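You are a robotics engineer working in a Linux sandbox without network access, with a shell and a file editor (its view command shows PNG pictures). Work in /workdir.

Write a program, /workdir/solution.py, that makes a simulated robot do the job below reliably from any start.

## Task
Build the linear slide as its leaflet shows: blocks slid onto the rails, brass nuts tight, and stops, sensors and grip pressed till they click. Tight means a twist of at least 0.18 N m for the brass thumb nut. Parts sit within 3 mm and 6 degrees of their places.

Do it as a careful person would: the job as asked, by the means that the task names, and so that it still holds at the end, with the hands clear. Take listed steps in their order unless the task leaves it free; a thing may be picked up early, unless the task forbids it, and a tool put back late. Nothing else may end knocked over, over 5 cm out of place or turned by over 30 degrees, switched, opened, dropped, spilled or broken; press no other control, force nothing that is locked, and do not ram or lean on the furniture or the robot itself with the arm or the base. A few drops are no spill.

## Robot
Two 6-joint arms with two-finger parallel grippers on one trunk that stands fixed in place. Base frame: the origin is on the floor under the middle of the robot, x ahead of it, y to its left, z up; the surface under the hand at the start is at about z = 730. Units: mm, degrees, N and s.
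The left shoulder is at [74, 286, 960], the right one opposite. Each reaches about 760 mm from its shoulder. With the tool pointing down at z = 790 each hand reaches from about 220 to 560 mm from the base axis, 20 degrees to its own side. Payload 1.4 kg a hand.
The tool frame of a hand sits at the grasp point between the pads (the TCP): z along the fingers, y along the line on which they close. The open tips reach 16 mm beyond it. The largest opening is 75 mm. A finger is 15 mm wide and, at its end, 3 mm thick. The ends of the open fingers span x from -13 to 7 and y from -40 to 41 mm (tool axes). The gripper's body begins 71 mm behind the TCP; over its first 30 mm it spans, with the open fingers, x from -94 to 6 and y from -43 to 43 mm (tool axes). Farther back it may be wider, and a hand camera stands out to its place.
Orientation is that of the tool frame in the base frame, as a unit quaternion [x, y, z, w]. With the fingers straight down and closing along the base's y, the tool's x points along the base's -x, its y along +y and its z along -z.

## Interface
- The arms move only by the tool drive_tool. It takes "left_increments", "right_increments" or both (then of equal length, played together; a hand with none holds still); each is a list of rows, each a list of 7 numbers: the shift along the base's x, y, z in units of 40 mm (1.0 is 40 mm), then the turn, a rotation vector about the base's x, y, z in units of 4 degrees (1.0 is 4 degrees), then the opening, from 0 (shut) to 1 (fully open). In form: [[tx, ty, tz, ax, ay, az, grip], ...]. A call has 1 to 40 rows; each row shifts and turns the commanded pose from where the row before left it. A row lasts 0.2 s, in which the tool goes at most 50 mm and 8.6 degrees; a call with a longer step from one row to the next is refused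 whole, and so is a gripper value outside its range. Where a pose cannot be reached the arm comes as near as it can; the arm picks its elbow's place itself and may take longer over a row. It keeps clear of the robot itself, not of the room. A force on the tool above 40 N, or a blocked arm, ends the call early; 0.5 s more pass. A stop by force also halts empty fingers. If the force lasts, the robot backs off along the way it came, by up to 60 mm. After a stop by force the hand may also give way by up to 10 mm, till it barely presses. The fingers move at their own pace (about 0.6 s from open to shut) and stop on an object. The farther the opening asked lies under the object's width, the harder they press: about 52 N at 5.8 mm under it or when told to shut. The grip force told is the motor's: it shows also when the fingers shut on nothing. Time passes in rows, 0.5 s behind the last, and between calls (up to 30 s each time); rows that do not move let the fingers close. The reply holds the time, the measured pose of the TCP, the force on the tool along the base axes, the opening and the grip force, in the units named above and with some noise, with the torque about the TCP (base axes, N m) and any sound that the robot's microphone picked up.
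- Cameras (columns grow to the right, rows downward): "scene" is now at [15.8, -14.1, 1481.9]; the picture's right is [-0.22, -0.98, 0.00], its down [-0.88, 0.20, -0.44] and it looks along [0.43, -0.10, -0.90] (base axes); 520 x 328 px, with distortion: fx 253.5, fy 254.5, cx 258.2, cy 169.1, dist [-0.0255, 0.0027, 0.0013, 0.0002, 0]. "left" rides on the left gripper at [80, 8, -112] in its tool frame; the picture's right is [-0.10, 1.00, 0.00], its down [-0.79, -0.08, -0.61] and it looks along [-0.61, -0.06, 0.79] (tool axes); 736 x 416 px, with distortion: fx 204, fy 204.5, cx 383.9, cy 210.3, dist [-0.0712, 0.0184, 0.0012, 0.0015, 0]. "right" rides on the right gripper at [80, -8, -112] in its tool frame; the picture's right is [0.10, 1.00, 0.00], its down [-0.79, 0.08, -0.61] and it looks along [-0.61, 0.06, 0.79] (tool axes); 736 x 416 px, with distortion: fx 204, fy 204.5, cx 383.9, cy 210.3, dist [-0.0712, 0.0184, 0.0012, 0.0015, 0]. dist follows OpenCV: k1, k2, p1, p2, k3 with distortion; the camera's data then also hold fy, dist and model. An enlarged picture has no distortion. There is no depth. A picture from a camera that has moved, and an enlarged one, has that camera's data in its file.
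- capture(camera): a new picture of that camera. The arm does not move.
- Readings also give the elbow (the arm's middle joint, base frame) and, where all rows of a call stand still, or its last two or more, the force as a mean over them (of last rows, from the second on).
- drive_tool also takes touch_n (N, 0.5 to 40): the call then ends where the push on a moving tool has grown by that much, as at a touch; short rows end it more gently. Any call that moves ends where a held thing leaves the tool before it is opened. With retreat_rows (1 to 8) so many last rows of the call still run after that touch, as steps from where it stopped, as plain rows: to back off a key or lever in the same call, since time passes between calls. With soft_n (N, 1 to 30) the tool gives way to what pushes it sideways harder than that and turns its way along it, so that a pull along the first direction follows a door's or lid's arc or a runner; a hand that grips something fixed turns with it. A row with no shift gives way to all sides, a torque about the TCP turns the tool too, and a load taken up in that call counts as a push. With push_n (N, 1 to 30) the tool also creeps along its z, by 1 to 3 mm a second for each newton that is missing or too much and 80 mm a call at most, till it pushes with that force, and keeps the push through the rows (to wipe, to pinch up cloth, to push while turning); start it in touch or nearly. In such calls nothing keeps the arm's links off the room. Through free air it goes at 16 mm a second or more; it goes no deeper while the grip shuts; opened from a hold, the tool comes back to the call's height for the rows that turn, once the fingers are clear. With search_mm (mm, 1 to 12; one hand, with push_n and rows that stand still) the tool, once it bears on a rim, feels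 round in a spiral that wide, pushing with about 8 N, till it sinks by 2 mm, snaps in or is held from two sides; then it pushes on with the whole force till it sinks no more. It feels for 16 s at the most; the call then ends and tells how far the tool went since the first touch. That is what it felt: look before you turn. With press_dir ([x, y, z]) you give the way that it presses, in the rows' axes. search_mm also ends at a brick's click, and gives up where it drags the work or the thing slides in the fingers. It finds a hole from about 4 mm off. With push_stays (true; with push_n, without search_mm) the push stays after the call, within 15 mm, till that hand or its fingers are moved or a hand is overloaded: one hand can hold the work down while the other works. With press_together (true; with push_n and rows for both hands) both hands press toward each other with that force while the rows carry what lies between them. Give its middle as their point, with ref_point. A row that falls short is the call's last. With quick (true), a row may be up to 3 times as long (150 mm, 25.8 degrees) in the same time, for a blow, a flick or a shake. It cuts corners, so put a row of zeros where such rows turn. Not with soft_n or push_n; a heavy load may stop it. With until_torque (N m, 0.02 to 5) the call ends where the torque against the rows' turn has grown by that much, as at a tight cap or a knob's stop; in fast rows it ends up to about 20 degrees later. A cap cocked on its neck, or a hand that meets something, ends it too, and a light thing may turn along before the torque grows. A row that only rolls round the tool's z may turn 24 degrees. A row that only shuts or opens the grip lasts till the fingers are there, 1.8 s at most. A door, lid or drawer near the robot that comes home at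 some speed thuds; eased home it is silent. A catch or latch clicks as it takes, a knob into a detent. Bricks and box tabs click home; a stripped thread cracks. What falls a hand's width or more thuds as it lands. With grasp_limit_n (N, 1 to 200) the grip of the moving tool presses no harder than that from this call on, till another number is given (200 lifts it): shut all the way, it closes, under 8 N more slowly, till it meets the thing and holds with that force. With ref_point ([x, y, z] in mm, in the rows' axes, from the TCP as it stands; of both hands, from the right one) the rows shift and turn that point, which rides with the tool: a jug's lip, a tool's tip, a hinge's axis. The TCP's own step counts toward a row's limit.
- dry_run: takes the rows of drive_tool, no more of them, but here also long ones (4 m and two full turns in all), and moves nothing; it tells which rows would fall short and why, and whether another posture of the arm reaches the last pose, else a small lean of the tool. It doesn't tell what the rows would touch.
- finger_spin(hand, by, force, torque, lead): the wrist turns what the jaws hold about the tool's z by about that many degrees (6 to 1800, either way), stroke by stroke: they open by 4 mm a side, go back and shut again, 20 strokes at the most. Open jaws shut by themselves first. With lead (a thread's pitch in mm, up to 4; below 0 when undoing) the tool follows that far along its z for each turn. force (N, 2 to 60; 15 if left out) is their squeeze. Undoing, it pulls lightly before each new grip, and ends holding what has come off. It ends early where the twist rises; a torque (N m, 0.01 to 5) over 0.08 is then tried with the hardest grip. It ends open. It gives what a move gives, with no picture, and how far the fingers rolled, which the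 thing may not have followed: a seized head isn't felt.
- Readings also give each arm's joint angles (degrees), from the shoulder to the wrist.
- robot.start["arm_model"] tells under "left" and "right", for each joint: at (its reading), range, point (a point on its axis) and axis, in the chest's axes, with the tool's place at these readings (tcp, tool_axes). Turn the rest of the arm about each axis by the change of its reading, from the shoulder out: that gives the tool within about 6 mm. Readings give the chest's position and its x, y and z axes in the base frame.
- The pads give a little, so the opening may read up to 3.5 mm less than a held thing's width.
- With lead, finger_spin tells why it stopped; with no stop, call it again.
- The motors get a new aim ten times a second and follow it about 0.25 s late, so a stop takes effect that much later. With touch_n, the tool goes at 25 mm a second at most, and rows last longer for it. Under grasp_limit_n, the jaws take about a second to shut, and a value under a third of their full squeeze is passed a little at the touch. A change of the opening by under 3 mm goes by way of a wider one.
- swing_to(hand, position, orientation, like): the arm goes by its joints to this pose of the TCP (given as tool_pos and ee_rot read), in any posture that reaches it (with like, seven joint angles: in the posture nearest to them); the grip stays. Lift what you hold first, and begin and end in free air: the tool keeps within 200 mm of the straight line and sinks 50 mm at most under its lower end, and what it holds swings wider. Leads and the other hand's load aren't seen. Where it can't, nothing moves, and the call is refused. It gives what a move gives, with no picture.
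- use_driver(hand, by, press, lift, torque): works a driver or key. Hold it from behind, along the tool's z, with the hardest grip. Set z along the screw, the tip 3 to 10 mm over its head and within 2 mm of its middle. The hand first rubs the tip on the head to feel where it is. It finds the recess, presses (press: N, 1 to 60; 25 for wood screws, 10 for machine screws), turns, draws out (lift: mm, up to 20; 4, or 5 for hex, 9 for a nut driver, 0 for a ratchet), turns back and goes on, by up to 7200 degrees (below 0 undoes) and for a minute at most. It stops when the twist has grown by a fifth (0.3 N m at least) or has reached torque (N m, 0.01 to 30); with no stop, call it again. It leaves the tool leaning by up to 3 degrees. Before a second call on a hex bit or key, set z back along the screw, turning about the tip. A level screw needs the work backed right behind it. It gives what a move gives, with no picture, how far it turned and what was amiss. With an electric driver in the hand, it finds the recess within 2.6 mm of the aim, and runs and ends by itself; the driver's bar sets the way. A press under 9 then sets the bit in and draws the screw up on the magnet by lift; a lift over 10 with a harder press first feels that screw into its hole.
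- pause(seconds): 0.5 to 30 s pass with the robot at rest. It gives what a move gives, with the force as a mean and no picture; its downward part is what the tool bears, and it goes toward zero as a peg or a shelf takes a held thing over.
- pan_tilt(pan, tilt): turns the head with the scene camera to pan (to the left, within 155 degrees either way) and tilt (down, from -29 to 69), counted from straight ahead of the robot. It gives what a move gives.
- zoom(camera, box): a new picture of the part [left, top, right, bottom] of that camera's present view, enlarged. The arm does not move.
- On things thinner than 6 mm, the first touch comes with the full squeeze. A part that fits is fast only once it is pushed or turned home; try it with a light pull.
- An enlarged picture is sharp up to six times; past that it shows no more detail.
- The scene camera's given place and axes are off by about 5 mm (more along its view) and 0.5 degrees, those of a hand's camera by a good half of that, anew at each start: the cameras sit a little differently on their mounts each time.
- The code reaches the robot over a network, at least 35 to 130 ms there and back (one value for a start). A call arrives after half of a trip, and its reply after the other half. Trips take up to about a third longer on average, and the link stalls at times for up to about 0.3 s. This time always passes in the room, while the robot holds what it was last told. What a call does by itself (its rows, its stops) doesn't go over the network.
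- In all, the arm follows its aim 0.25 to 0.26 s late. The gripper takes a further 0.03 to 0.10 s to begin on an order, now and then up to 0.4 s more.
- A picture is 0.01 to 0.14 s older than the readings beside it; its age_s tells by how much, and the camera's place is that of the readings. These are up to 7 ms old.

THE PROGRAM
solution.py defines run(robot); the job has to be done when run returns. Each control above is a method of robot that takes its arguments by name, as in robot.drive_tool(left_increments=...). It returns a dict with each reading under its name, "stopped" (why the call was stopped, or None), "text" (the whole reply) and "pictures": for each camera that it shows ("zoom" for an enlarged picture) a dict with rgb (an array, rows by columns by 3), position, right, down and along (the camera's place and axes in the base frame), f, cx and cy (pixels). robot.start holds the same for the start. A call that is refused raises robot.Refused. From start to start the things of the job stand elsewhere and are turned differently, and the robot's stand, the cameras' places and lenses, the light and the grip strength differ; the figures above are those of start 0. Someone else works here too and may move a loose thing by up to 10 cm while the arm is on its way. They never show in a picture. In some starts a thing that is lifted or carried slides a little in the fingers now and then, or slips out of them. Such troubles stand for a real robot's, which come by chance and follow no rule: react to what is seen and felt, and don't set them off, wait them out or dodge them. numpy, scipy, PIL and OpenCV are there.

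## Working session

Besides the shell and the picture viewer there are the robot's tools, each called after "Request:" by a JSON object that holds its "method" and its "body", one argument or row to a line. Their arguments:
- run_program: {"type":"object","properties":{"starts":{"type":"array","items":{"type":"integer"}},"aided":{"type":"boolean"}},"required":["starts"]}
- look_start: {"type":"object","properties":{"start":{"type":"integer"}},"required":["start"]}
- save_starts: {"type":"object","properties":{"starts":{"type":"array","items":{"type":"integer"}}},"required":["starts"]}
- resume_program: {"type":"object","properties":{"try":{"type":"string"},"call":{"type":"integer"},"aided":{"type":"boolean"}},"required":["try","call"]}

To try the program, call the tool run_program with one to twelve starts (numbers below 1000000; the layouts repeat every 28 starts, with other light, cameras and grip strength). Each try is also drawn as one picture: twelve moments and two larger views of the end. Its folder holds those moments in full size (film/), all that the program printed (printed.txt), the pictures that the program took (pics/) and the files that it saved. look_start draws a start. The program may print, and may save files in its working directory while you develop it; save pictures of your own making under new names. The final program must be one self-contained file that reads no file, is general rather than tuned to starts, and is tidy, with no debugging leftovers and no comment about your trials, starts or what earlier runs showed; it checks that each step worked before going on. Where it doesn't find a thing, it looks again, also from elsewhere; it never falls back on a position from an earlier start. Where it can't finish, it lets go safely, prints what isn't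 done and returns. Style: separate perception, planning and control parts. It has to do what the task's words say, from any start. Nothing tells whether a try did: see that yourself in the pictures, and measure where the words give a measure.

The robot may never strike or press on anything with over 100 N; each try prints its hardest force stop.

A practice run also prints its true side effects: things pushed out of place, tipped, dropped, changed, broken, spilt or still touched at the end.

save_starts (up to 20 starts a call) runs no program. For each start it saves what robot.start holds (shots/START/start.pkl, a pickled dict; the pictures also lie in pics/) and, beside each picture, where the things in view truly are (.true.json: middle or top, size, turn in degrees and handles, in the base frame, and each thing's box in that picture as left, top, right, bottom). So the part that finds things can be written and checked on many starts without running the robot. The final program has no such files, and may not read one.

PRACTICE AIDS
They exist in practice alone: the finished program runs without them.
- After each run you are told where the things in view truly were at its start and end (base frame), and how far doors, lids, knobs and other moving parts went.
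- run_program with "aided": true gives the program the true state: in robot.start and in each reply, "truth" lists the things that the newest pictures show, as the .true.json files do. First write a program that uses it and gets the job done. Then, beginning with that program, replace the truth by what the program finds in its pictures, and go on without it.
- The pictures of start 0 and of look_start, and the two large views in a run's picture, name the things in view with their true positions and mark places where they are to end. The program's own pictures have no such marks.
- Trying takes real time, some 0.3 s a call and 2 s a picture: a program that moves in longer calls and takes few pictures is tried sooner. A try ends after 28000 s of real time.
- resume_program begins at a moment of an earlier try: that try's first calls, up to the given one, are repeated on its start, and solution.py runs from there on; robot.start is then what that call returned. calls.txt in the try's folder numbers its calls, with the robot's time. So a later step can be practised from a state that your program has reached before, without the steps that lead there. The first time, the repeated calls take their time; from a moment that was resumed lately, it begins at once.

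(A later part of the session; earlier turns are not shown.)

```bash
cd /workdir && cat src/p9_job.py
```

```text
# ---------------------------------------------------------------------------------------------------
# The job
# ---------------------------------------------------------------------------------------------------

CLICKING = (STOP, GRIP, BLUE, YELLOW)


class Site:
    """The place of a part in the bed's frame, and how far the part is lowered onto what holds it there."""

    def __init__(self, kind, x, y, z, depth):
        self.kind, self.place, self.depth = kind, np.array([x, y, z]), depth
        self.empty()

    def empty(self):
        self.part, self.filled, self.clicked, self.tight = None, False, False, False

    def pose(self, world):
        """The place as it is now: those on the carriage move with what they sit on."""
        at = world.bed.pose @ pose(self.place)
        under = world.fitted({TABLE: BLOCK, NUT: BLOCK, GRIP: TABLE}.get(self.kind, BED))
        if self.kind is NUT:
            under = [min(under, key=lambda block: apart(block.pose, at))]
        if under:
            at[:2, 3] = np.mean([part.middle[:2] for part in under], 0)
        return at

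    def in_line(self, world, block, reach):
        """Whether a block stands, within a reach of the bed's middle, so that it can be pushed to this site."""
        at = inv(world.bed.pose) @ block.pose
        yaw, outward = wrap(yaw_of(at), math.pi), math.copysign(1, self.place[0])
        x, aside = at[0, 3] * outward, abs(at[1, 3] - outward * 28 * yaw - self.place[1])
        return -10 < x < reach and aside < (4.5 if x < NOSE_X else 2.2) and max(abs(yaw), tilt_of(at)) < 6 * DEG


class Step:
    def __init__(self, name, *sites):
        self.name, self.sites, self.kind, self.done = name, sites, sites[0].kind, False

    def give_up(self, part):
        for site in self.sites:
            if site.part is part:
                site.empty()
                self.done = False


def leaflet():
    """The steps of the leaflet in their order."""
    table, stop = BED_TOP + RIDE + BLOCK_HEIGHT, BED_TOP + RAIL_HEIGHT - PIN_LENGTH
    return [Step("rails", *(Site(RAIL, 0, b * RAIL_Y, BED_TOP, 11) for b in SIGNS)),
            Step("blocks", *(Site(BLOCK, a * BLOCK_X, b * RAIL_Y, BED_TOP + RIDE, 0) for a, b in CORNERS)),
            Step("stops", *(Site(STOP, a * STOP_X, b * RAIL_Y, stop, PIN_LENGTH) for a, b in CORNERS)),
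            Step("table", Site(TABLE, 0, 0, table, 20)),
            Step("nuts", *(Site(NUT, a * BLOCK_X, b * RAIL_Y, table + 13.6, 6.4) for a, b in CORNERS)),
            Step("grip", Site(GRIP, 0, 0, table + 23.5, 12.5)),
            Step("sensors", Site(BLUE, -50, 73, BED_TOP, 8), Site(YELLOW, 50, 73, BED_TOP, 8)),
            Step("scale bar", Site(BAR, 0, -73, BED_TOP, 11))]


class Job:
    def __init__(self, robot):
        self.robot, self.world, self.ears = robot, World(), Ears()
        self.eyes = Eyes(robot, self.world, self.ears)
        self.hands = Hands(robot, self.world, self.eyes, self.ears)
        self.steps = leaflet()
        self.sites = [site for step in self.steps for site in step.sites]

    def take_stock(self):
        """Finds the bed and the parts, and lets each hand take its bearings."""
        world, eyes, hands = self.world, self.eyes, self.hands
        for arm in hands.arms:
            hands.park(arm)
        unsure = [arm for arm in hands.arms if not eyes.find_fingers(arm)]
        for pan, tilt in ((0, 58), (0, 48), (20, 58), (-20, 58)):
            if world.bed is None:
                eyes.survey(pan, tilt)
        required(world.bed, "find the bed")
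        for arm in hands.arms:
            for x, y, z, lean in ((280, 230, 900, -15), (330, 150, 920, 0), (380, 200, 880, 15)):
                hands.travel(arm, pose((x, y * arm.side, z), tool_rotation(0, lean * DEG)))
                if arm in unsure and eyes.find_fingers(arm):
                    unsure.remove(arm)
                if eyes.orient(arm):
                    break
            else:
                raise Trouble(f"the {arm.hand} hand's camera does not find the work")
            eyes.search(arm, eyes.look(arm))
        return True

    def look_around(self):
        for arm in self.hands.arms:
            self.hands.park(arm)
        self.eyes.survey()

    def look_for(self, kind):
        """Looks for missing parts of a kind from the head, and then from both hands along the mat."""
        world, hands = self.world, self.hands
        self.look_around()
        for (x, y, lean), arm in itertools.product(((280, 230, -15), (280, 40, -15), (420, 330, 20), (400, 60, 10)),
                                                   hands.arms):
            if world.missing(kind):
                hands.travel(arm, pose((x, y * arm.side, 890), tool_rotation(0, lean * DEG)), FULL_OPENING)
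                self.eyes.search(arm, self.eyes.look(arm))
        if not world.loose(kind):
            world.misses.clear()

    def look_again(self, part):
        """Forgets a part that is not where it should be, and looks for it."""
        arm = self.hands.working
        self.world.parts.remove(part)
        self.eyes.search(arm, self.eyes.look(arm, np.r_[part.middle[:2], MAT_Z + 10], 260))
        if self.world.missing(part.kind):
            self.look_for(part.kind)

    def bring(self, site):
        """Carries a part to its site, or on a leg of its way there."""
        world, hands, eyes = self.world, self.hands, self.eyes
        if not world.loose(site.kind):
            self.look_for(site.kind)
        parts = required(world.loose(site.kind), f"find a {site.kind.name}")
        parts = [part for part in parts if world.bed.covers(part.middle)] or parts
        goal = site.pose(world)
        if site.kind is BLOCK:
            site.part = next((part for part in parts if site.in_line(world, part, NOSE_X)), None)
            if site.part is not None:
                return
            goal = world.bed.pose @ pose((math.copysign(ENTRY_X, site.place[0]), site.place[1], BED_TOP))
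        leg = hands.planner.next_leg(parts, goal)
        if (leg is None or leg.taking > RAKE_COST) and self.free_up(parts):
            return
        if leg is None:
            if self.make_room(goal[:3, 3]):
                return
            self.look_for(site.kind)
            raise Trouble(f"found no way to bring the {site.kind.name} to its place")
        if world.doubts(leg.part) > 1 and self.free_up([leg.part]):
            return
        arm, part, turn = leg.arm, leg.part, inv(goal) @ leg.end
        note("LEG", brief(part), arm.hand, leg.role, "cost %.1f" % leg.cost, "hold", leg.hold.centre, leg.hold.axis, "head %.0f %.0f lean %.0f %.0f" % (*[heading_of(T @ leg.grasp) / DEG for T in (leg.start, leg.end)], *[-math.asin((T @ leg.grasp)[2, 0]) / DEG for T in (leg.start, leg.end)]), leg.end[:3, 3])  # dev
        hands.pick(leg)
        if leg.role != "site":
            hands.stop_over(leg)
            return
        if site.kind is BLOCK:
            hands.set_down(arm, leg.end, fine=True)
        else:
            bearings = eyes.see_runners if site.kind in (TABLE, NUT) else eyes.see_slide
            hands.insert(arm, lambda: site.pose(world) @ turn, site.depth, bearings)
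            if site.kind in CLICKING:
                hands.click(arm)
            hands.let_go(arm)
            part.pose, site.clicked = site.pose(world), site.kind in CLICKING and self.ears.clicked
        site.part = part

    def make_room(self, place, *but):
        """Puts aside the loose part that is closest to a place; tells whether there was one that it could move."""
        near = [part for part in self.world.loose() if part not in but and part.distance(place) < 50]
        for part in sorted(near, key=lambda part: part.distance(place)):
            leg = self.hands.planner.next_leg([part])
            note("LEG aside", brief(part), leg and (leg.arm.hand, leg.role, leg.cost, leg.end[:3, 3]))  # dev
            if leg is not None:
                self.hands.pick(leg)
                self.hands.stop_over(leg)
                return True
        return self.free_up(near)

    def free_up(self, parts):
        """Rakes one of the parts, all of which are hard to take where they lie; tells whether it could."""
        world, hands = self.world, self.hands
        for part in sorted(parts, key=lambda part: -part.middle[0]):
            push = hands.planner.rake(part)
            note("RAKE", brief(part), push and push.shift)  # dev
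            if push is not None:
                before, world.stale = part.pose, bool(hands.planner.in_the_way(part, push.shift))
                hands.push(push, lambda arm: self.eyes.spot(arm, part) or world.doubts(part) > 1)
                return required(apart(part.pose, before) > 6, f"rake the {part.kind.name} free")
        return False

    def slide_on(self, site):
        """Pushes a block along its rail, from the rail's end, to its place."""
        world, eyes, block = self.world, self.eyes, site.part

        def see(arm):
            view = eyes.look(arm, block.middle, 150)
            eyes.see_runners(arm, view)
            ride = np.interp(abs(world.along(block)), (NOSE_X - 35, NOSE_X + 3), (RIDE, 0))
            block.pose = raised(block.pose, MAT_Z + BED_TOP + ride - block.pose[2, 3])
            seen = eyes.measure(arm, view, block, slack((6, 2, 0.2), (0.5, 1, 4), world.bed.pose))
            block.pose = block.pose if seen is None else seen
            note(" block", (inv(world.bed.pose) @ block.pose)[:3, 3], wrap(yaw_of(inv(world.bed.pose) @ block.pose), math.pi) / DEG)  # dev
            return seen is not None and site.in_line(world, block, ENTRY_X + 15)

        for _ in range(5):
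            x = world.along(block)
            entering = abs(x) > ENTRY_X - 28
            goal = math.copysign(ENTRY_X - 44, x) if entering else site.place[0]
            if abs(goal - x) > 0.6:
                shift = world.bed.pose[:3, 0] * (goal - x)
                push = self.hands.planner.pusher(block, shift, 0, [11 if entering else 5.5])
                if push is None:
                    required(self.make_room(block.middle - 50 * unit(shift), block), "push the block")
                    continue
                self.hands.push(push, see, fine=not entering)
            if abs(site.place[0] - world.along(block)) < 15:
                block.pose = world.bed.pose @ pose((world.along(block), *site.place[1:]))
                return
            if abs(world.along(block)) > NOSE_X:
                break
        raise Lost(block, "does not run onto its rail")

    def check_seat(self, site):
        """Looks whether a part is down in its place, and presses it home if it is not or has not clicked."""
        part = site.part
        for presses_left in (2, 1, 0):
            height = self.eyes.height_of(self.hands.working, part)
            if height is None and site.clicked:
                return
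            if height is None:
                raise Lost(part, "is not in its place")
            if height < (2.5 if site.clicked else 1.5 if site.kind not in CLICKING else -9 if presses_left else 0.6):
                return
            if presses_left:
                site.clicked = self.hands.press_home(part, height)
        raise Lost(part, "does not go home")

    def fasten(self, site):
        """Does what a part needs once it has been brought to its site, and checks that it sits there."""
        part = site.part
        if part.kind is BLOCK:
            self.slide_on(site)
        elif part.kind is NUT:
            part.fitted = True
            self.hands.run_down(part)
        else:
            self.check_seat(site)
        site.filled = part.fitted = True

    def fit(self, site):
        if site.part is None:
            dump("state", self)  # dev
            note("SITE", site.kind.name, site.place)  # dev
            self.bring(site)
        if site.part is not None:
            self.fasten(site)

    def line_up(self):
        """Pushes on those blocks that stand short of their places, or were pushed back by their neighbours."""
        sites = [site for site in self.sites if site.kind is BLOCK]
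        self.hands.inspect_blocks()
        for attempt in range(8):
            site = max(sites, key=lambda site: abs(self.world.along(site.part)))
            if abs(self.world.along(site.part)) < BLOCK_X + 0.8 + attempt / 15:
                break
            self.slide_on(site)

    def tighten(self, sites):
        """Tightens the nuts with the carriage square. If it is clamped askew, they are slackened for another go."""
        hands = self.hands
        for goes_left in (2, 1, 0):
            if not any(site.tight for site in sites):
                hands.square_carriage()
            for site in sites:
                if not site.tight:
                    hands.tighten(site.part)
                    site.tight = True
            if not goes_left or abs(skew_of(self.eyes.nuts_off(hands.working))) < 1.8 * DEG:
                break
            for site in sites:
                site.tight = False
                hands.slacken(site.part)
        hands.centre_carriage(1.6)

    def secure(self):
        """Presses the parts that have clicked home again, if one of them was heard to pop loose."""
        sites = [site for site in self.sites if site.clicked]
        for site in reversed(sites):
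            if self.ears.clicks < len(sites):
                self.hands.press_home(site.part, 0)
                if self.eyes.height_of(self.hands.working, site.part) is None:
                    raise Lost(site.part, "has come off")
        self.ears.clicks = len(sites)

    def advance(self, step):
        """Does the next thing that a step of the leaflet needs; tells whether the step is done."""
        sites = sorted(step.sites, key=lambda site: -apply(self.world.bed.pose, site.place) @ (1, 0.01, 0))
        empty = [site for site in sites if not site.filled]
        if empty:
            if step.kind is TABLE and empty[0].part is None:
                self.line_up()
            self.fit(empty[0])
            return False
        dump("state", self)  # dev
        if step.kind is BLOCK:
            self.line_up()
        elif step.kind is NUT:
            self.tighten(sites)
        elif step.kind in (GRIP, BAR):
            self.hands.centre_carriage(2.5)
        self.secure()
        step.done = True
        return True

    def persist(self, action, patience):
        """Repeats an action until it tells that it is done, and picks up again after so many troubles."""
        lost, troubles, upset = [], 0, False
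        self.hands.planner.mishaps.clear()
        for _ in range(4 * patience):
            try:
                if upset:
                    self.hands.stand_clear()
                    upset = False
                while lost:
                    self.look_again(lost.pop())
                if self.world.stale:
                    self.look_around()
                if action():
                    return
            except Trouble as trouble:
                note("TROUBLE", trouble)  # dev
                troubles, upset = troubles + 1, True
                self.world.stale |= isinstance(trouble, Stopped)
                if troubles > patience:
                    raise
                if troubles > 1 or not isinstance(trouble, Lost):
                    self.hands.planner.avoid(self.hands.working)
                if isinstance(trouble, Lost) and trouble.part not in lost:
                    lost.append(trouble.part)
                    for step in self.steps:
                        step.give_up(trouble.part)
        raise Trouble("made no headway")

    def build(self):
        if self.world.bed is None:  # dev
            pass  # dev
        else: self.take_stock = lambda: self.__dict__.pop("take_stock")  # dev
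        self.persist(self.take_stock, 3)
        # The second round makes up for parts that have come off again.
        for step in self.steps * 2:
            if not step.done:
                self.persist(functools.partial(self.advance, step), 9 + 2 * len(step.sites))

    def withdraw(self):
        self.hands.stand_clear()
        for arm in self.hands.arms:
            self.hands.park(arm)

    def run(self):
        for action in (self.build, self.withdraw):
            try:
                action()
            except (Trouble, self.robot.Refused) as trouble:
                print("Stopped:", trouble)
        undone = [step.name for step in self.steps if not step.done]
        print("Not done: " + ", ".join(undone) if undone else "The slide is built.")


def run(robot):
    Job(robot).run()
```

```bash
cd /workdir && cat src/p7_plan.py
```

```text
# ---------------------------------------------------------------------------------------------------
# Planning
# ---------------------------------------------------------------------------------------------------

LEANS = np.arange(-180, 180, 5) * DEG
HEADINGS = np.arange(-180, 180, 15) * DEG
ROLLS = (0, -0.3, 0.3, -0.6, 0.6, -0.8, 0.8, -1, 1)
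REGRASP_COST, RAKE_COST = 5.0, 9.5
# How far fingers that have opened over and under a part are drawn back before they rise.
DRAW_OUT = 22.0


def lack(value, liked, least):
    """0 for a value that is at least as large as liked, rising to 1 at the least one allowed, and endless below."""
    return np.where(value < least, np.inf, np.clip((liked - value) / (liked - least), 0, 1) ** 2)


@functools.lru_cache(None)
def grasps_of(kind):
    """A kind's holds from all their sides, and for each the tool's poses in the part's frame at all leans."""
    sides = [(hold, heading * DEG) for hold in kind.holds
             for heading in (range(0, 180, 15) if hold.axis is None else
                             range(90 * (hold.axis == "x"), 360 if kind.folds else 180, 180))]
    tools = [[pose(hold.centre, tool_rotation(heading, lean, 90 * DEG * (hold.axis == "z"))) @ pose(-PINCH)
              for lean in LEANS] for hold, heading in sides]
    return [hold for hold, _ in sides], np.array(tools)


def alike(kind, at):
    """The poses in which a part looks as it does in the given one."""
    if kind.folds:
        spins = np.arange(kind.folds) * 2 * math.pi / kind.folds
    elif abs(at[2, 2]) > 0.97:
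        spins = HEADINGS
    else:
        spins = math.atan2(at[2, 1], at[2, 0]) + np.array([0, math.pi])
    return np.array([at @ pose(R=rot_z(spin)) for spin in spins])


def stroke_costs(costs, axis):
    """From the costs at all headings, those of clockwise strokes from there over 1, 2, 3 ... steps."""
    worst = np.maximum.accumulate([np.roll(costs, steps, axis) for steps in range(15)])
    return np.array([worst[steps] + 24 / steps - 2 for steps in range(1, 15)])


class Station:
    """A pose at which a part is taken or left, with the cost of each grasp there by arm, side and lean."""

    def __init__(self, planner, kind, at, role, *gone):
        self.role, self.poses = role, alike(kind, at)
        holds, self.grasps = grasps_of(kind)
        things = [*planner.world.things(*gone), Thing(kind, at)]
        things[-1].fitted = True
        costs = np.full((len(planner.arms), len(holds), len(self.poses), len(LEANS)), np.inf)
        for side, hold in enumerate(holds):
            tools = self.poses[:, None] @ self.grasps[side]
            steep, rolled = -tools[..., 2, 2], np.abs(tools[..., 2, 1])
            usable = (steep > 0.35) & (rolled > 0.7) if role == "edge" else (steep > 0.42) & (rolled < 0.3)
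            usable &= role != "site" or not hold.rough
            opening = hold.width + (4 if role == "site" else 8)
            for a, arm in enumerate(planner.arms):
                costs[a, side][usable] = planner.cost(arm, tools[usable], opening, things) + hold.cost / 2
        if role == "site" and kind is NUT:
            costs = stroke_costs(costs, 2).min(0)
        self.choice, self.taking = costs.argmin(2), costs.min(2)
        self.tips = np.arange(-4, 5) if role == "ground" and kind.size < 65 else np.zeros(1, int)
        tipped = np.array([np.roll(self.taking, -tip, -1) + 0.15 * tip ** 2 for tip in self.tips])
        self.tip, self.leaving = self.tips[tipped.argmin(0)], tipped.min(0)

    def left_at(self, index):
        """The pose in which a grasp leaves the part; on the ground it may be tipped a little."""
        a, side, lean = index
        level = (lean + self.tip[index]) % len(LEANS)
        return self.poses[self.choice[a, side, level]] @ self.grasps[side, level] @ inv(self.grasps[side, lean])


class Leg:
    """One carry of a part: to its site, to a hole of the holder, to the ground, or onto one of its edges."""

    def __init__(self, planner, part, start, end, onward):
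        costs = start.taking + end.leaving + onward
        index = np.unravel_index(costs.argmin(), costs.shape)
        self.part, self.arm, self.cost, self.role = part, planner.arms[index[0]], costs[index], end.role
        self.hold, self.grasp = grasps_of(part.kind)[0][index[1]], start.grasps[index[1:]]
        self.start, self.end, self.taking = start.poses[start.choice[index]], end.left_at(index), start.taking[index]


class Push:
    """A push of a part by a shift: the arm, and its pose and opening with the fingertips behind the part."""

    def __init__(self, part, shift, opening, arm, tool):
        self.part, self.shift, self.opening, self.arm, self.tool = part, shift, opening, arm, tool


class Planner:
    def __init__(self, world, arms):
        self.world, self.arms = world, arms
        self.mishaps = []

    def avoid(self, arm):
        """Makes plans shy of the pose in which an arm has just had trouble."""
        self.mishaps.append((arm, arm.pose))

    def effort(self, arm, tools):
        """How awkward poses are for an arm."""
        offsets, cost = arm.calibration.state[Calibration.OFFSET], 0
        for rise in (40, 0):
            q, spare = arm.kinematics.inverse(arm.calibration.unplaced(raised(tools, rise)))
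            room = arm.kinematics.room(q - offsets) / DEG
            cost = np.maximum(cost, 4 * lack(spare, 35, 3) + 4 * lack(room, 20, 4))
        for at in (at for who, at in self.mishaps if who is arm):
            off = np.sum((tools - at)[:, :2, 3] ** 2, 1) / 50 ** 2 + np.sum((tools - at)[:, :3, :3] ** 2, (1, 2)) / 0.25
            cost = cost + 3 * np.exp(-off)
        lever = tools[:, :2, :3] @ (PINCH - (-44, 0, -166))
        return cost + np.sum(lever ** 2, -1) / 90 ** 2 + (q[:, 4] / 1.3) ** 2 + (q[:, 5] / 3) ** 2

    def cost(self, arm, tools, opening, things):
        """How awkward and how cramped poses of a gripper are; endless where they cannot be had."""
        cost, balls = self.effort(arm, tools), gripper_balls(round(opening))
        cost += 2 * lack((apply_all(tools, balls[:, :3])[..., 2] - balls[:, 3]).min(1) - MAT_Z, 4, 1)
        for thing in things:
            near = np.flatnonzero(np.isfinite(cost))
            near = near[thing.gaps(tools[near], COARSE_BALLS) < opening / 2]
            if len(near):
                firm = thing.fitted or thing.kind in (BED, HOLDER)
                cost[near] += 3 * lack(thing.gaps(tools[near], balls), *((4, 0.3) if firm else (12, 1.5)))
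        near = np.flatnonzero(np.isfinite(cost) & (TRUNK.gaps(tools, COARSE_BALLS) < opening / 2 + 40))
        if len(near):
            gaps = [arm.trunk_gaps(raised(tools[near], rise), opening) for rise in (0, 8)]
            cost[near] += 7 * lack(np.minimum(*gaps), 28, 6) + 3 * lack(TRUNK.gaps(tools[near], SIGHT_BALLS), 20, 3)
        return cost

    def opening(self, arm, tool, width, part):
        """The opening that leaves most room both to a part of this width and to what is around it."""
        def room(gap):
            balls = gripper_balls(round(width + 2 * gap))
            return gap / 50 + min(gap, max(arm.trunk_gaps(tool[None], width + 2 * gap)[0] - 16, 4 - gap / 25),
                                  *(thing.gaps(tool[None], balls)[0] for thing in things))

        low = apply(tool, TIP)[2] - 1
        things = [thing for thing in self.world.things(part) if thing.top > low and thing.kind is not BED]
        return min(width + 2 * max((2, 3, 4, 6, 9), key=room), FULL_OPENING)

    def free_spots(self, kind):
        """Places on the mat with room around them, spread out, and those that both arms reach well first."""
        world, spots = self.world, []
        grid = np.array([(x, y, MAT_Z + 8) for x in range(260, 600, 20) for y in range(-400, 401, 20)], float)
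        room = np.min([thing.distance(grid) for thing in world.things()] + [[world.on_mat(p) + 15 for p in grid]], 0)
        room -= 70 if kind is TABLE else min(kind.size / 2, 25)
        far = np.hypot(grid[:, 0] - 300, grid[:, 1] * 0.7) / 8 - np.minimum(room, 50)
        for i in np.argsort(far):
            if room[i] > 15 and all(norm(grid[i] - spot) > 110 for spot in spots):
                spots.append(grid[i])
        return spots[:5]

    def stopovers(self, kind):
        """Stations at which a part can be left in order to take it anew."""
        world, stations = self.world, []
        rests = kind.rests[:3]
        if kind is STOP:
            rests = rests[1:]
            for x in HOLDER_HOLES if world.holder is not None else ():
                at = world.holder.pose @ pose((x, 0, HOLDER_TOP - PIN_LENGTH))
                if all(part.distance(apply(at, kind.middle)) > 20 for part in world.loose()):
                    stations.append(Station(self, kind, at, "holder"))
        if kind is not STOP and all(tilt_of(part.pose) < 0.5 for part in world.loose(kind)):
            rests = rests[:1]
        for spot, rest in itertools.product(self.free_spots(kind), rests):
            for yaw in kind.yaws(rest, 30):
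                at = flat_pose(spot[0], spot[1], MAT_Z, yaw) @ rest
                if all(thing.gaps(at[None], kind.balls)[0] > 10 for thing in world.things()):
                    stations.append(Station(self, kind, at, "ground"))
        return stations

    def rightings(self, rail):
        """Stations from which a rail that has rolled over falls a quarter turn back, with the costs of getting away.

        The rail is set across the bed's rim, so that the finger under it has room to open.
        """
        bed, others, roll = self.world.bed, self.world.things(rail), 66 * DEG
        edge = raised(RAIL.resting(rot_x(round(tilt_of(rail.pose) / (90 * DEG)) * 90 * DEG - roll)), 1)
        rim = [(x, y) for x in np.linspace(-143, 143, 13) for y in np.linspace(-63, 63, 7)
               if abs(x) > 140 or abs(y) > 60]
        places = np.array([bed.pose @ flat_pose(*spot, BED_TOP, yaw) for spot in rim for yaw in HEADINGS])
        for thing in others:
            places = places[thing.gaps(raised(places @ edge, 6), RAIL.balls) > 6]
        grasps = [pose((a * 40, 0, 12), tool_rotation(heading, 5 * DEG, -roll * math.cos(heading))) @ pose(-PINCH)
                  for heading in (0, math.pi) for a in SIGNS]
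        costs = [self.cost(arm, places @ grasp, 22, others) for arm in self.arms for grasp in grasps]
        return {Station(self, RAIL, place @ edge, "edge", rail):
                Station(self, RAIL, shifted(place @ edge, place[:3, 1] * DRAW_OUT), "edge", rail).leaving / 4
                for place in places[np.unique(np.argsort(costs)[:, :3])]}

    def next_leg(self, parts, site=None):
        """The first carry of the cheapest way to bring one of the parts to a pose, or else aside; or None."""
        kind = parts[0].kind
        starts = [(part, Station(self, kind, part.pose, "start", part)) for part in parts]
        if site is None:
            ends = dict.fromkeys(self.stopovers(kind), 0.0)
        else:
            ends = {Station(self, kind, site, "site", parts[0] if len(parts) == 1 else None): 0.0}
        for part in parts:
            if kind is RAIL and tilt_of(part.pose) > 50 * DEG:
                ends.update(self.rightings(part))

        def cheapest():
            legs = (Leg(self, part, start, end, onward) for part, start in starts for end, onward in ends.items())
            return min((leg for leg in legs if np.isfinite(leg.cost)), key=lambda leg: leg.cost, default=None)

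        direct = cheapest()
        if site is None or (direct is not None and direct.cost < REGRASP_COST + 2):
            return direct
        stopovers = self.stopovers(kind)
        for _ in range(3):
            onward = np.min([end.leaving + cost for end, cost in ends.items()], 0)
            ends.update({station: (station.taking + onward).min() + REGRASP_COST for station in stopovers})
        return cheapest()

    def resting_place(self, arm):
        """A pose on the free mat in which an arm can leave what it holds, or else the one that it was taken from."""
        part, others = arm.held, self.world.things(arm.held)
        poses = np.array([flat_pose(spot[0], spot[1], 0, heading) @ pose(R=part.pose[:3, :3])
                          for spot in self.free_spots(part.kind) for heading in HEADINGS] + [arm.taken_from])
        poses[:, 2, 3] += MAT_Z - apply_all(poses, part.shape.corners)[..., 2].min(1)
        cost = self.cost(arm, poses @ inv(arm.in_hand), arm.width + 8, others)
        cost += lack(np.min([thing.gaps(poses, part.kind.balls) for thing in others], 0), 20, 2)
        return poses[cost.argmin() if np.isfinite(cost.min()) else -1]

    def best_pose(self, tools, opening, things, extra=0.0, limit=np.inf):
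        """The cheapest arm and pose, or None. An extra cost may be given for each arm and pose."""
        costs = np.array([self.cost(arm, tools, opening, things) for arm in self.arms]) + extra
        a, i = np.unravel_index(costs.argmin(), costs.shape)
        return (self.arms[a], tools[i]) if costs[a, i] < limit else None

    def pusher(self, part, shift, opening, depths):
        """The best push with the fingertips at one of the depths below the part's top, or None."""
        way, body = unit(shift), Thing(part.kind, part.pose)
        body.fitted = True
        along, others = math.atan2(way[1], way[0]), self.world.things(part)
        yielding = set(self.in_the_way(part, shift)) & set(self.world.loose())
        staying = [thing for thing in others if thing not in yielding]
        spots = [(back, depth) for back in (6, 9, 13, 18, 24) for depth in depths]
        ways = [(0, (0,), 6), (0, ROLLS, np.inf)]
        if part.kind in (RAIL, BAR):
            ways += [(math.copysign(share * part.kind.size, part.pose[0, 0]), ROLLS, np.inf) for share in (0.25, 0.42)]
        for aside, rolls, limit in ways:
            rear = np.r_[part.middle[:2], part.shoulder] + part.pose[:3, 0] * aside
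            while body.distance(rear - 2 * UP) < 0:
                rear = rear - way / 2
            tips = np.array([pose(rear - way * back - UP * depth) for back, depth in spots])
            turns = np.array(list(itertools.product(HEADINGS, LEANS[29:49:2], rolls)))
            grasps = np.array([pose(R=tool_rotation(along + heading, lean, roll)) for heading, lean, roll in turns])
            tools = (tips[:, None] @ grasps @ pose(-TIP)).reshape(-1, 4, 4)
            askew = (np.abs(np.sin(turns[:, 0])) + np.abs(turns[:, 2])) * opening / 8 + 4 * np.abs(turns[:, 2])
            extra = (np.dot(spots, (1, -3))[:, None] / 8 + askew + np.abs(np.sin(2 * turns[:, 0])) / 2).ravel()
            ends = np.array([self.cost(arm, shifted(tools, shift), opening, staying) for arm in self.arms])
            steep = 3 * lack(-tools[:, 2, 2], 0.72, 0.6)
            best = self.best_pose(tools, opening, [*others, body], ends + extra + steep, limit)
            if best:
                return Push(part, shift, opening, *best)
        return None

    def in_the_way(self, part, shift):
        """The things that a part meets when it is pushed by a shift."""
        poses = np.array([shifted(raised(part.pose, 2), shift * share) for share in np.linspace(0, 1, 12)])
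        gaps = {thing: thing.gaps(poses, part.kind.balls) for thing in self.world.things(part)}
        return [thing for thing, gap in gaps.items() if gap.min() < np.clip(gap[0], -4, 4) - 2]

    def rake(self, part):
        """A push that brings a part that is hard to take, or to make out, to a better place, or None."""
        world, kind, options = self.world, part.kind, []
        headings, lengths = (HEADINGS[::6], (35, 55, 100, 150)) if kind.size > 100 else (HEADINGS[::2], (30, 55))
        for heading, length in itertools.product(headings, lengths):
            shift = rot_z(yaw_of(part.pose) + heading)[:, 0] * length
            met = self.in_the_way(part, shift)
            roomy = world.on_mat(part.middle + shift) > 0 and shift[0] > min(230 - part.middle[0], -3)
            if roomy and all(thing in world.loose() for thing in met):
                taking = Station(self, kind, shifted(part.pose, shift + 2 * UP), "start", part, *met).taking.min()
                options.append((taking + length / 60 + sum(8 if thing.kind is STOP else 4 for thing in met), shift))
        limit = np.inf if world.doubts(part) > 1 else Station(self, kind, part.pose, "start", part).taking.min() - 2
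        shifts = (shift for cost, shift in sorted(options, key=lambda option: option[0]) if cost < limit)
        return next(filter(None, (self.pusher(part, shift, 9, (4, 7, 10)) for shift in shifts)), None)

    def way_out(self, part):
        """The shift along the ground after which a part can be lifted without taking a neighbour with it."""
        def room(shift):
            way = [shift / 2, *(shift + UP * height for height in range(0, 44, 4))]
            poses = np.array([shifted(part.pose, by) for by in way])
            gaps = [thing.gaps(poses, part.kind.balls).min() for thing in self.world.things(part)]
            return min(4, *gaps) - norm(shift) / 8

        return max([np.zeros(3), *circle(14, 0, count=8)], key=room)

    def toucher(self, point, without, opening=0, headings=HEADINGS, leans=LEANS[30:48]):
        """An arm and a pose that bring the fingertips to a point."""
        tools = np.array([pose(point, tool_rotation(heading, lean)) @ pose(-TIP)
                          for heading in headings for lean in leans])
        return self.best_pose(tools, opening, self.world.things(without))

    def wrench(self, table):
        """An arm and a pose in which each of the open fingers stands between the two nuts of one rail."""
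        headings = yaw_of(self.world.bed.pose) + np.array([0, math.pi])
        return self.toucher(apply(table.pose, (0, 0, TABLE_TOP + 6)), None, FULL_OPENING, headings, LEANS[38:44])

    def stroke(self, nut, arm=None):
        """An arm, a pose and an angle for turning a nut clockwise; from where it stands if an arm is given."""
        hold, options = NUT.holds[0], []
        centre, things = apply(nut.pose, hold.centre), self.world.things(nut)
        tools = [pose(centre, tool_rotation(0, lean)) @ pose(-PINCH) for lean in LEANS[37:48]]
        for turner, tool in itertools.product(self.arms, tools) if arm is None else [(arm, arm.pose)]:
            around = np.array([turned(tool, UP * spin, centre) for spin in HEADINGS + math.pi])
            costs = self.cost(turner, around, hold.width + 8, things)
            costs = stroke_costs(costs, 0) if arm is None else stroke_costs(np.r_[0, costs[1:]], 0)[:, :1]
            steps, first = np.unravel_index(costs.argmin(), costs.shape)
            options.append((costs.min(), turner, around[first], (steps + 1) * 15 * DEG))
        cost, *best = min(options, key=lambda option: option[0])
        return best if np.isfinite(cost) else None

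    def route(self, arm, goal, opening):
        """A joint path that goes up, over everything and down to a goal."""
        world, calibration = self.world, arm.calibration
        opening = max(opening, arm.width)
        balls = gripper_balls(round(opening))
        tottery = world.loose(STOP) if arm.held is not None else []
        if arm.held is not None:
            load = arm.held.kind.balls
            balls = np.vstack([balls, np.c_[apply(arm.in_hand, load[:, :3]), load[:, 3]]])

        def lifted(T, height):
            lowest = (apply(T, balls[:, :3])[:, 2] - balls[:, 3]).min()
            return arm.skirting(raised(T, max(MAT_Z + height - lowest, 0)))

        best = (np.inf, None)
        for height, bow in itertools.product((30, 45, 60, 80, 100, 130, 180), (0, 70, -60, 140)):
            cost = height / 40 + abs(bow) / 40
            if cost >= best[0]:
                continue
            first, last = (calibration.joints(lifted(T, height)) for T in (arm.pose, goal))
            shares = np.linspace(0, 1, int(np.abs((last - first) / (1, 1, 1, 2, 2, 3)).max() / (2 * DEG)) + 3)
            tools = [calibration.pose(first + share * (last - first)) for share in shares]
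            inward = [unit((arm.kinematics.base - T[:3, 3]) * (1, 1, 0)) * bow for T in tools]
            tools = np.array([lifted(shifted(T, by * math.sin(share * math.pi)), height)
                              for T, by, share in zip(tools, inward, shares)])
            gaps = [thing.gaps(tools, balls).min() - 22 * (thing in tottery)
                    for thing in (TRUNK, *world.things(arm.held))]
            gaps.append(arm.trunk_gaps(tools, opening).min() + 4)
            gaps.append(3 * arm.kinematics.room(calibration.rough_joints(tools)).min() / DEG + 9)
            cost += np.sum(np.clip(18 - np.array(gaps), 0, None) ** 2) / 30
            if cost < best[0]:
                best = (cost, tools)
        tools = best[1]
        note("route", "%.1f" % best[0], "z %.0f" % tools[:, 2, 3].max(), level=int(best[0] < 6))  # dev
        return arm.line(tools[0]) + [calibration.joints(T) for T in tools[1:]] + arm.line(goal, tools[-1])
```

```bash
cd /workdir && cat src/p8_skills.py
```

```text
# ---------------------------------------------------------------------------------------------------
# Control: handling parts
# ---------------------------------------------------------------------------------------------------

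NUT_OPENING = 36.0


def skew_of(offs):
    """The turn about the upright that squares a carriage whose blocks stand so far off their places."""
    return np.mean(offs[1] - offs[0]) / (2 * RAIL_Y)


class Hands:
    """The skills of the two arms. One arm works at a time while the other is parked."""

    def __init__(self, robot, world, eyes, ears):
        self.world, self.eyes, self.ears = world, eyes, ears
        self.arms = [Arm(robot, hand, ears) for hand in HANDS]
        self.planner, self.working = Planner(world, self.arms), self.arms[0]

    def park(self, arm):
        goal = pose((200, arm.side * 550, 1000), tool_rotation(arm.side * 30 * DEG))
        if apart(arm.pose, goal) > 60:
            arm.follow(self.planner.route(arm, goal, arm.width), pace=45, free=False)

    def travel(self, arm, goal, opening=None):
        if arm is not self.working:
            self.park(self.working)
            self.working = arm
            arm.aim_anew()
        if opening is not None and arm.trunk_gaps(goal[None], arm.width)[0] < 40:
            arm.set_fingers(opening)
        arm.follow(self.planner.route(arm, goal, opening or 0), pace=28 if arm.held else 42, opening=opening)
        arm.aim_anew()

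    def lift_off(self, arm, part):
        arm.glide(raised(arm.pose, max(part.top + 12 - apply(arm.pose, TIP)[2], 12)), free=False)

    def pick(self, leg):
        arm, part = leg.arm, leg.part
        part.pose = leg.start
        opening = self.planner.opening(arm, part.pose @ leg.grasp, leg.hold.width, part)
        rise = part.top - apply(part.pose @ leg.grasp, TIP)[2] + 6
        self.travel(arm, raised(part.pose @ leg.grasp, rise + 24), opening)
        for height, across, level in ((rise, 1.8, 4), (0, 1.0, 1.5)):
            blind = height == 0 and self.eyes.screened(arm, part)
            if not (blind or self.eyes.spot(arm, part)) or apart(part.pose, leg.start) > 12:
                raise Lost(part, "is not where it was seen")
            arm.settle(raised(part.pose @ leg.grasp, height), across, level)
        if not self.eyes.screened(arm, part) and self.eyes.spot(arm, part):
            arm.settle(part.pose @ leg.grasp, 1.0, 1.8)
        arm.set_fingers(0)
        note(" closed", arm.width, leg.hold.width)  # dev
        if not max(leg.hold.width - (20 if leg.hold.rough else 5), 1.5) < arm.width < leg.hold.width + 2.5:
            arm.set_fingers(opening)
            self.lift_off(arm, part)
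            raise Lost(part, "was not caught between the fingers")
        planned = inv(leg.grasp)
        offset = twist_between(pose(PINCH), inv(arm.pose) @ part.pose @ leg.grasp @ pose(PINCH))
        arm.held, arm.in_hand = part, motion_about(PINCH, offset * (1, 0, 1, 0, 1, 0)) @ planned
        arm.taken_from = part.pose
        self.world.misses.clear()
        if part.kind is BLOCK and any(part.distance(apply(rail.pose, rail.shape.corners)).min() < 0
                                      for rail in self.world.fitted(RAIL)):
            x = self.world.along(part)
            arm.glide(shifted(arm.pose, self.world.bed.pose[:3, 0] * (math.copysign(ENTRY_X + 6, x) - x)), free=False)
        elif self.world.ground(part.middle) == MAT_Z and self.planner.way_out(part).any():
            note("WAYOUT", self.planner.way_out(part))  # dev
            arm.glide(shifted(arm.pose, self.planner.way_out(part) + UP), pace=6.0, free=False)
        arm.glide(raised(arm.pose, 28), free=False)

    def let_go(self, arm):
        part, arm.held = arm.held, None
        arm.set_fingers(self.planner.opening(arm, arm.pose, arm.width + 1, part))
        if abs(arm.pose[2, 1]) > 0.6:
            arm.glide(shifted(arm.pose, -DRAW_OUT * unit(arm.pose[:3, 2] * (1, 1, 0))), pace=6.0, free=False)
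        self.lift_off(arm, part)

    def offer(self, arm, mouth, bearings, fine=True):
        """Holds the part just over the pose that mouth() gives, so that it will sink right onto it."""
        part = arm.held

        def over(height):
            way = arm.sinking_way(arm.in_hand[:3, 3])
            return shifted(mouth(), way * height / way[2]) @ inv(arm.in_hand)

        def look():
            view = self.eyes.look(arm, mouth()[:3, 3], 90 + part.kind.size * 0.6)
            if not (bearings(arm, view) & self.eyes.see_held(arm, view)):
                view = self.eyes.look(arm)
                bearings(arm, view)
                self.eyes.see_held(arm, view)

        high = raised(mouth() @ inv(arm.in_hand), 20)
        if apart(arm.pose, high) < 25 and norm(twist_between(arm.pose, high)[3:]) < 20 * DEG:
            arm.glide(high, free=False)
        else:
            self.travel(arm, high)
        look()
        arm.glide(over(6))
        if not fine:
            return
        look()
        reach, looked = part.kind.size * 0.3 * bool(part.kind.folds), 0
        for attempt in range(18):
            at = arm.in_hand[:3, 3]
            way, miss = arm.sinking_way(at), twist_between(part.pose, mouth())
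            height, across = -miss[2], norm(miss[:3] - way * miss[2] / way[2])
            note(" offer", miss[:3], miss[3:] / DEG, "across %.2f" % across)  # dev
            if across > 6 or norm(miss[3:5]) * max(part.kind.size, 80) > 4.5:
                arm.glide(over(8), free=False)
            elif not 1.5 < height < 9:
                arm.trim(arm.shoulder_step(height - 4.5))
            elif across + abs(miss[5]) * reach > 0.45 + reach / 200 + attempt / 25:
                arm.trim(arm.wrist_step(miss, at, way, reach > 0))
            elif attempt > looked + 2:
                looked = attempt + 1
                look()
            else:
                break

    def set_down(self, arm, at, fine=False):
        """Puts the held part down on the level ground under a pose."""
        part = arm.held
        at = raised(at, self.world.ground(at[:3, 3]) - apply(at, part.shape.corners)[:, 2].min())
        self.offer(arm, lambda: at, self.eyes.see_slide, fine)
        arm.dip(part.pose[2, 3] - at[2, 3] + 2)
        note(" down", twist_between(at, part.pose)[:3])  # dev
        self.let_go(arm)
        part.pose = settled(part, self.world)

    def insert(self, arm, seat, depth, bearings):
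        """Lowers the held part by depth onto its pins or into its hole; seat() gives the pose in which it ends."""
        part, allowance = arm.held, np.zeros(3)

        def left():
            return part.pose[2, 3] - seat()[2, 3]

        def look():
            view = self.eyes.look(arm, part.pose[:3, 3], 90 + part.kind.size * 0.6)
            bearings(arm, view)
            self.eyes.see_held(arm, view)
            return twist_between(seat(), part.pose)

        for _ in range(5):
            self.offer(arm, lambda: shifted(seat(), depth * UP + allowance), bearings)
            self.ears.await_click()
            arm.dip(left() - depth + 5)
            if left() > depth - 1.5:
                arm.dip(8)
            if left() > depth - 1.5:
                # The part stands on the rim, which tells its distance along the line of sight.
                landing, sight = look()[:3], (part.pose - arm.pose @ arm.mount)[:3, 3]
                landing -= sight * np.clip(landing[2] - depth, 0, 0.7) / sight[2]
                allowance[:2] = np.clip(allowance[:2] - 0.6 * np.clip(landing[:2], -2, 2), -1.5, 1.5)
                note(" landed", landing, allowance)  # dev
            for aside in ((0, 0), (0, 0), (-1.6, 0), (0, 1.3), (0, -1.3), (1.6, 0)):
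                if left() < depth - 1.5:
                    break
                note(" rub", twist_between(raised(seat(), depth), part.pose)[:3] @ rot_z(heading_of(arm.pose)), aside)  # dev
                miss = twist_between(part.pose, shifted(seat(), rot_z(heading_of(arm.pose))[:, :2] @ aside))
                arm.trim(arm.wrist_step(miss, arm.in_hand[:3, 3], UP, bool(part.kind.folds)), loaded=True)
            if 0 < left() < depth - 1.5:
                arm.glide(raised(arm.pose, -left() - 1), pace=6.0, free=False)
            if part.kind is NUT:
                self.turn(arm, part, arm.pose, 0, required(self.planner.stroke(part, arm), "start the nut")[2], 3)
            for wiggle in (0, 2):
                note(" sunk", twist_between(seat(), part.pose)[:3], wiggle)  # dev
                if self.ears.clicked or not 2 < left() < depth - 1.5:
                    break
                arm.press(6, wiggle * DEG)
            miss = look()
            note(" in", miss[:3], miss[3:] / DEG)  # dev
            sunk = -4 < miss[2] < max(depth - 5, depth / 2)
            if self.ears.clicked or (sunk and norm(miss[:2]) < 4.5 and tilt_of(part.pose) < 0.15):
                return
            arm.glide(raised(arm.pose, depth - miss[2] + 10), free=False)
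        raise Lost(part, "does not go in")

    def stop_over(self, leg):
        """Leaves the held part where a leg ends that does not lead to its site."""
        if leg.role != "holder":
            self.set_down(leg.arm, leg.end)
            return
        holder = self.world.holder
        hole = inv(holder.pose) @ leg.end
        self.insert(leg.arm, lambda: holder.pose @ hole, PIN_LENGTH, self.eyes.see_holder)
        self.let_go(leg.arm)
        leg.part.pose = holder.pose @ hole

    def click(self, arm):
        """Presses harder and harder until a click is heard."""
        for force in (10, 15, 20):
            if not self.ears.clicked:
                arm.press(force)
                note(" pressed", force, self.ears.clicked, apply(arm.pose, PINCH))  # dev

    def press_home(self, part, height):
        """Presses with the shut fingertips on a part that stands too high; tells whether it clicked."""
        top = np.r_[part.middle[:2], part.top + height]
        arm, tool = required(self.planner.toucher(top + 3 * UP, part), f"press on the {part.kind.name}")
        self.travel(arm, raised(tool, 18), 0)
        self.eyes.see_slide(arm, self.eyes.look(arm, top, 140))
        arm.settle(tool, 1.5, 2.5)
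        self.ears.await_click()
        arm.dip(apply(arm.pose, TIP)[2] - top[2] + 1)
        self.click(arm)
        self.lift_off(arm, part)
        return self.ears.clicked

    def push(self, push, see, fine=False):
        """Pushes a part along with the fingertips; see(arm) looks where it is."""
        arm, part, tip = push.arm, push.part, apply(push.tool, TIP)
        behind, goal, way = inv(part.pose) @ push.tool, part.middle + push.shift, unit(push.shift)
        self.travel(arm, raised(push.tool, part.top + 15 - tip[2]), push.opening)
        for height, across, level in ((part.shoulder + 5 - tip[2], 2, 4), (0, 1.5, 1.5)):
            if not (see(arm) or part.fitted):
                raise Lost(part, "is not where it was seen")
            arm.settle(raised(part.pose @ behind, height), across, level)

        def gap():
            """How far the fingers are from the part along the way; below 0 if they would be in it."""
            steps = np.arange(-100, 40, 0.5)
            level = raised(arm.pose, (part.pose @ behind - arm.pose)[2] @ (*TIP, 1))
            touch = part.gaps(np.array([shifted(level, way * step) for step in steps]), gripper_balls(round(arm.width)))
            return steps[np.argmax(touch < max(touch.min(), 0) + 0.01)]

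        arm.shove(part.pose @ behind, way * (max(gap(), 0) + (goal - part.middle) @ way))
        part.pose = shifted(part.pose, -way * min(gap(), 0))
        note(" pushed", goal - part.middle, "tip z", apply(arm.pose, TIP)[2] - part.pose[2, 3])  # dev
        for _ in range(12 if fine else 0):
            by = (goal - part.middle) @ way if see(arm) else 0
            if not 0.5 < by < 20:
                break
            by, before = by * 0.85, apply(arm.pose, TIP)
            arm.trim(arm.wrist_step(np.r_[way * by, 0, 0, 0], TIP, UP, False), loaded=True)
            part.pose = shifted(part.pose, way * max((apply(arm.pose, TIP) - before) @ way, 0))
        arm.glide(shifted(arm.pose, 6 * UP - 6 * way), free=False)
        self.lift_off(arm, part)
        if not (see(arm) or part.fitted):
            raise Lost(part, "did not go where it was pushed")

    def inspect_blocks(self):
        """Sees where all the blocks stand, from where the hand hides none of them."""
        middle = self.world.bed.middle
        arm, tool = required(self.planner.toucher(middle + 120 * UP, None, FULL_OPENING), "look over the blocks")
        self.travel(arm, tool, FULL_OPENING)
        for span in (220, 170):
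            self.eyes.see_runners(arm, self.eyes.look(arm, middle + 30 * UP, span))
        note(" blocks", [round(self.world.along(b), 1) for b in self.world.fitted(BLOCK)])  # dev

    def reach_carriage(self, arm, tool, opening):
        """Brings a hand down to a pose on the carriage; gives that pose as it turns out to be."""
        table = self.world.fitted(TABLE)[0]
        offset = shifted(tool, -table.middle)
        self.travel(arm, raised(tool, 35), opening)
        for height, across, level in ((18, 2, 4), (0, 1.0, 2)):
            self.eyes.nuts_off(arm)
            arm.settle(shifted(offset, table.middle + height * UP), across, level)
        return shifted(offset, table.middle)

    def square_carriage(self):
        """Twists a skew table, with the open fingers as a wrench, until the blocks on both rails stand abreast."""
        skew, angle = skew_of(self.eyes.nuts_off(self.working)), 0.0
        if abs(skew) < 1.2 * DEG:
            return
        table = self.world.fitted(TABLE)[0]
        arm, tool = required(self.planner.wrench(table), "square the carriage")
        note("wrench", arm.hand, -math.asin(tool[2, 0]) / DEG, heading_of(tool) / DEG)  # dev
        tool = self.reach_carriage(arm, tool, FULL_OPENING)
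        for _ in range(30):
            angle = math.copysign(max(angle * np.sign(skew), 7 * DEG) + DEG, skew)
            arm.glide(turned(tool, UP * angle, apply(tool, TIP)), pace=4.0, free=False)
            skew = skew_of(self.eyes.nuts_off(arm))
            note(" skew", angle / DEG, skew / DEG, twist_between(tool @ pose(TIP), arm.pose @ pose(TIP)) * (1, 1, 1, 57, 57, 57))  # dev
            clamped = abs(twist_between(tool, arm.pose)[5] - angle) > 5 * DEG
            if abs(skew) < 0.5 * DEG or abs(angle) > 20 * DEG or clamped:
                break
        arm.glide(tool, free=False)
        self.lift_off(arm, table)

    def walk_carriage(self):
        """Takes the carriage by its post and rocks it to the middle. Pushed straight, it would stick and then dart."""
        world, eyes = self.world, self.eyes
        handle, along = world.with_rider(world.fitted(TABLE)[0])[-1], world.bed.pose[:3, 0]
        hold = handle.kind.holds[0]
        arm, tool = required(self.planner.toucher(apply(handle.pose, hold.centre), handle, hold.width + 8),
                             "take the carriage")
        self.reach_carriage(arm, tool, hold.width + 10)
        arm.set_fingers(0)
        offs = eyes.nuts_off(arm)
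        force = 1.5
        for _ in range(50):
            left, worst = -(offs.max() + offs.min()) / 2, np.abs(offs).max()
            arm.rock(along * math.copysign(force, left), skew_of(offs))
            offs = eyes.nuts_off(arm)
            before, left = left, -(offs.max() + offs.min()) / 2
            note(" jog", force, before - left, left, 0)  # dev
            if (abs(left) < 0.4 and not 1 < np.abs(offs).max() < worst - 0.1) or force > 7:
                break
            slow = abs(before) - abs(left) < min(abs(left) / 2, 0.6 if force < 3.2 else 0.25)
            force = 1.0 if before * left < 0.2 else force + 0.5 * slow
        arm.set_fingers(hold.width + 10)
        self.lift_off(arm, handle)

    def centre_carriage(self, allowed):
        for limit in (allowed, 2.5, 2.8, 3.2):
            if np.abs(self.eyes.nuts_off(self.working)).max() < limit:
                return
            self.walk_carriage()
        raise Trouble("could not bring the carriage to the middle")

    def turn(self, arm, nut, tool, start, end, force=0.0):
        """Swings the tool round a nut between two clockwise angles from a pose, while it presses down."""
        arc = [turned(tool, -UP * angle, nut.middle) for angle in np.linspace(start, end, 25)[1:]]
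        arm.follow([arm.calibration.joints(T) for T in arc], 18, free=False, force=-UP * force)

    def reach_for(self, nut):
        """Brings a hand over a nut; gives the arm, its grasp at the start of a stroke, and the stroke's angle."""
        arm, tool, sweep = required(self.planner.stroke(nut), "turn the nut")
        note("strokes", arm.hand, -math.asin(tool[2, 0]) / DEG, heading_of(tool) / DEG, sweep / DEG)  # dev
        self.travel(arm, raised(tool, 22), NUT_OPENING)
        return arm, inv(nut.pose) @ tool, sweep

    def run_down(self, nut):
        """Turns a nut down to the table with a light grip."""
        arm, grasp, sweep = self.reach_for(nut)
        left = self.eyes.turn_left(arm, nut)
        while left > 45 * DEG:
            count = math.ceil(left / sweep)
            angle = left / count
            for _ in range(min(max(count - 2, 2), 5, count)):
                arm.settle(nut.pose @ grasp, 2.5, 2.5)
                arm.set_fingers(0, grasp_limit_n=15)
                self.turn(arm, nut, nut.pose @ grasp, 0, angle, 0.5)
                nut.pose = raised(nut.pose, -PITCH * angle / (2 * math.pi))
                arm.set_fingers(NUT_OPENING, grasp_limit_n=200)
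                self.turn(arm, nut, nut.pose @ grasp, angle, 0)
            before, left = left, self.eyes.turn_left(arm, nut)
            if left > before - angle / 2:
                break
        self.lift_off(arm, nut)
        required(left < 2 * math.pi, "run the nut down")

    def tighten(self, nut):
        """Turns a nut on in small steps with a firm grip until it is tight."""
        arm, grasp, sweep = self.reach_for(nut)
        most = 0.0
        for _ in range(math.ceil(500 * DEG / sweep)):
            self.eyes.turn_left(arm, nut)
            arm.settle(nut.pose @ grasp, 1.2, 1.8)
            arm.set_fingers(0, grasp_limit_n=200)
            angle, twist = 0.0, most
            while angle < sweep - 6 * DEG and most < TWIST_AIM and (most < TWIST_LEAST or twist > most - 0.04):
                step = (12 if twist < 0.14 else 5) * DEG
                self.turn(arm, nut, nut.pose @ grasp, angle, angle + step)
                angle, twist = angle + step, arm.twist() * (arm.width > 22)
                most = max(most, twist)
                note(" turned %.0f twist %.2f" % (angle / DEG, twist), arm.width, apply(arm.pose, PINCH) - nut.pose[:3, 3], arm.robot.last[arm.hand + "_grip_force"])  # dev
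            arm.set_fingers(NUT_OPENING)
            if most > TWIST_LEAST:
                break
            self.turn(arm, nut, nut.pose @ grasp, angle, 0)
        self.lift_off(arm, nut)
        required(most > TWIST_LEAST, "tighten the nut")
        nut.pose = raised(nut.pose, self.world.ground(nut.middle) - nut.pose[2, 3])

    def slacken(self, nut):
        """Undoes a nut by one stroke."""
        arm, grasp, sweep = self.reach_for(nut)
        angle = min(sweep, 100 * DEG)
        self.turn(arm, nut, raised(nut.pose @ grasp, 22), 0, angle)
        self.eyes.turn_left(arm, nut)
        arm.settle(turned(nut.pose @ grasp, -UP * angle, nut.middle), 1.2, 1.8)
        arm.set_fingers(0, grasp_limit_n=200)
        self.turn(arm, nut, nut.pose @ grasp, angle, 0)
        nut.pose = raised(nut.pose, PITCH * angle / (2 * math.pi))
        arm.set_fingers(NUT_OPENING)
        self.lift_off(arm, nut)

    def stand_clear(self):
        """After a trouble: lifts the hands from the work, and puts down what they hold."""
        for arm in self.arms:
            if arm.held is None and arm.opening < arm.width - 1.5:
                arm.set_fingers(arm.width + 7, grasp_limit_n=200)
            if apply(arm.pose, TIP)[2] < MAT_Z + 110:
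                ahead = 30 if arm.trunk_gaps(arm.pose[None], arm.width)[0] < 20 else 0
                with contextlib.suppress(Stopped):
                    arm.glide(shifted(arm.pose, (ahead, 0, 40)), pace=20, free=False)
            if arm.held is not None:
                self.set_down(arm, self.planner.resting_place(arm))
```

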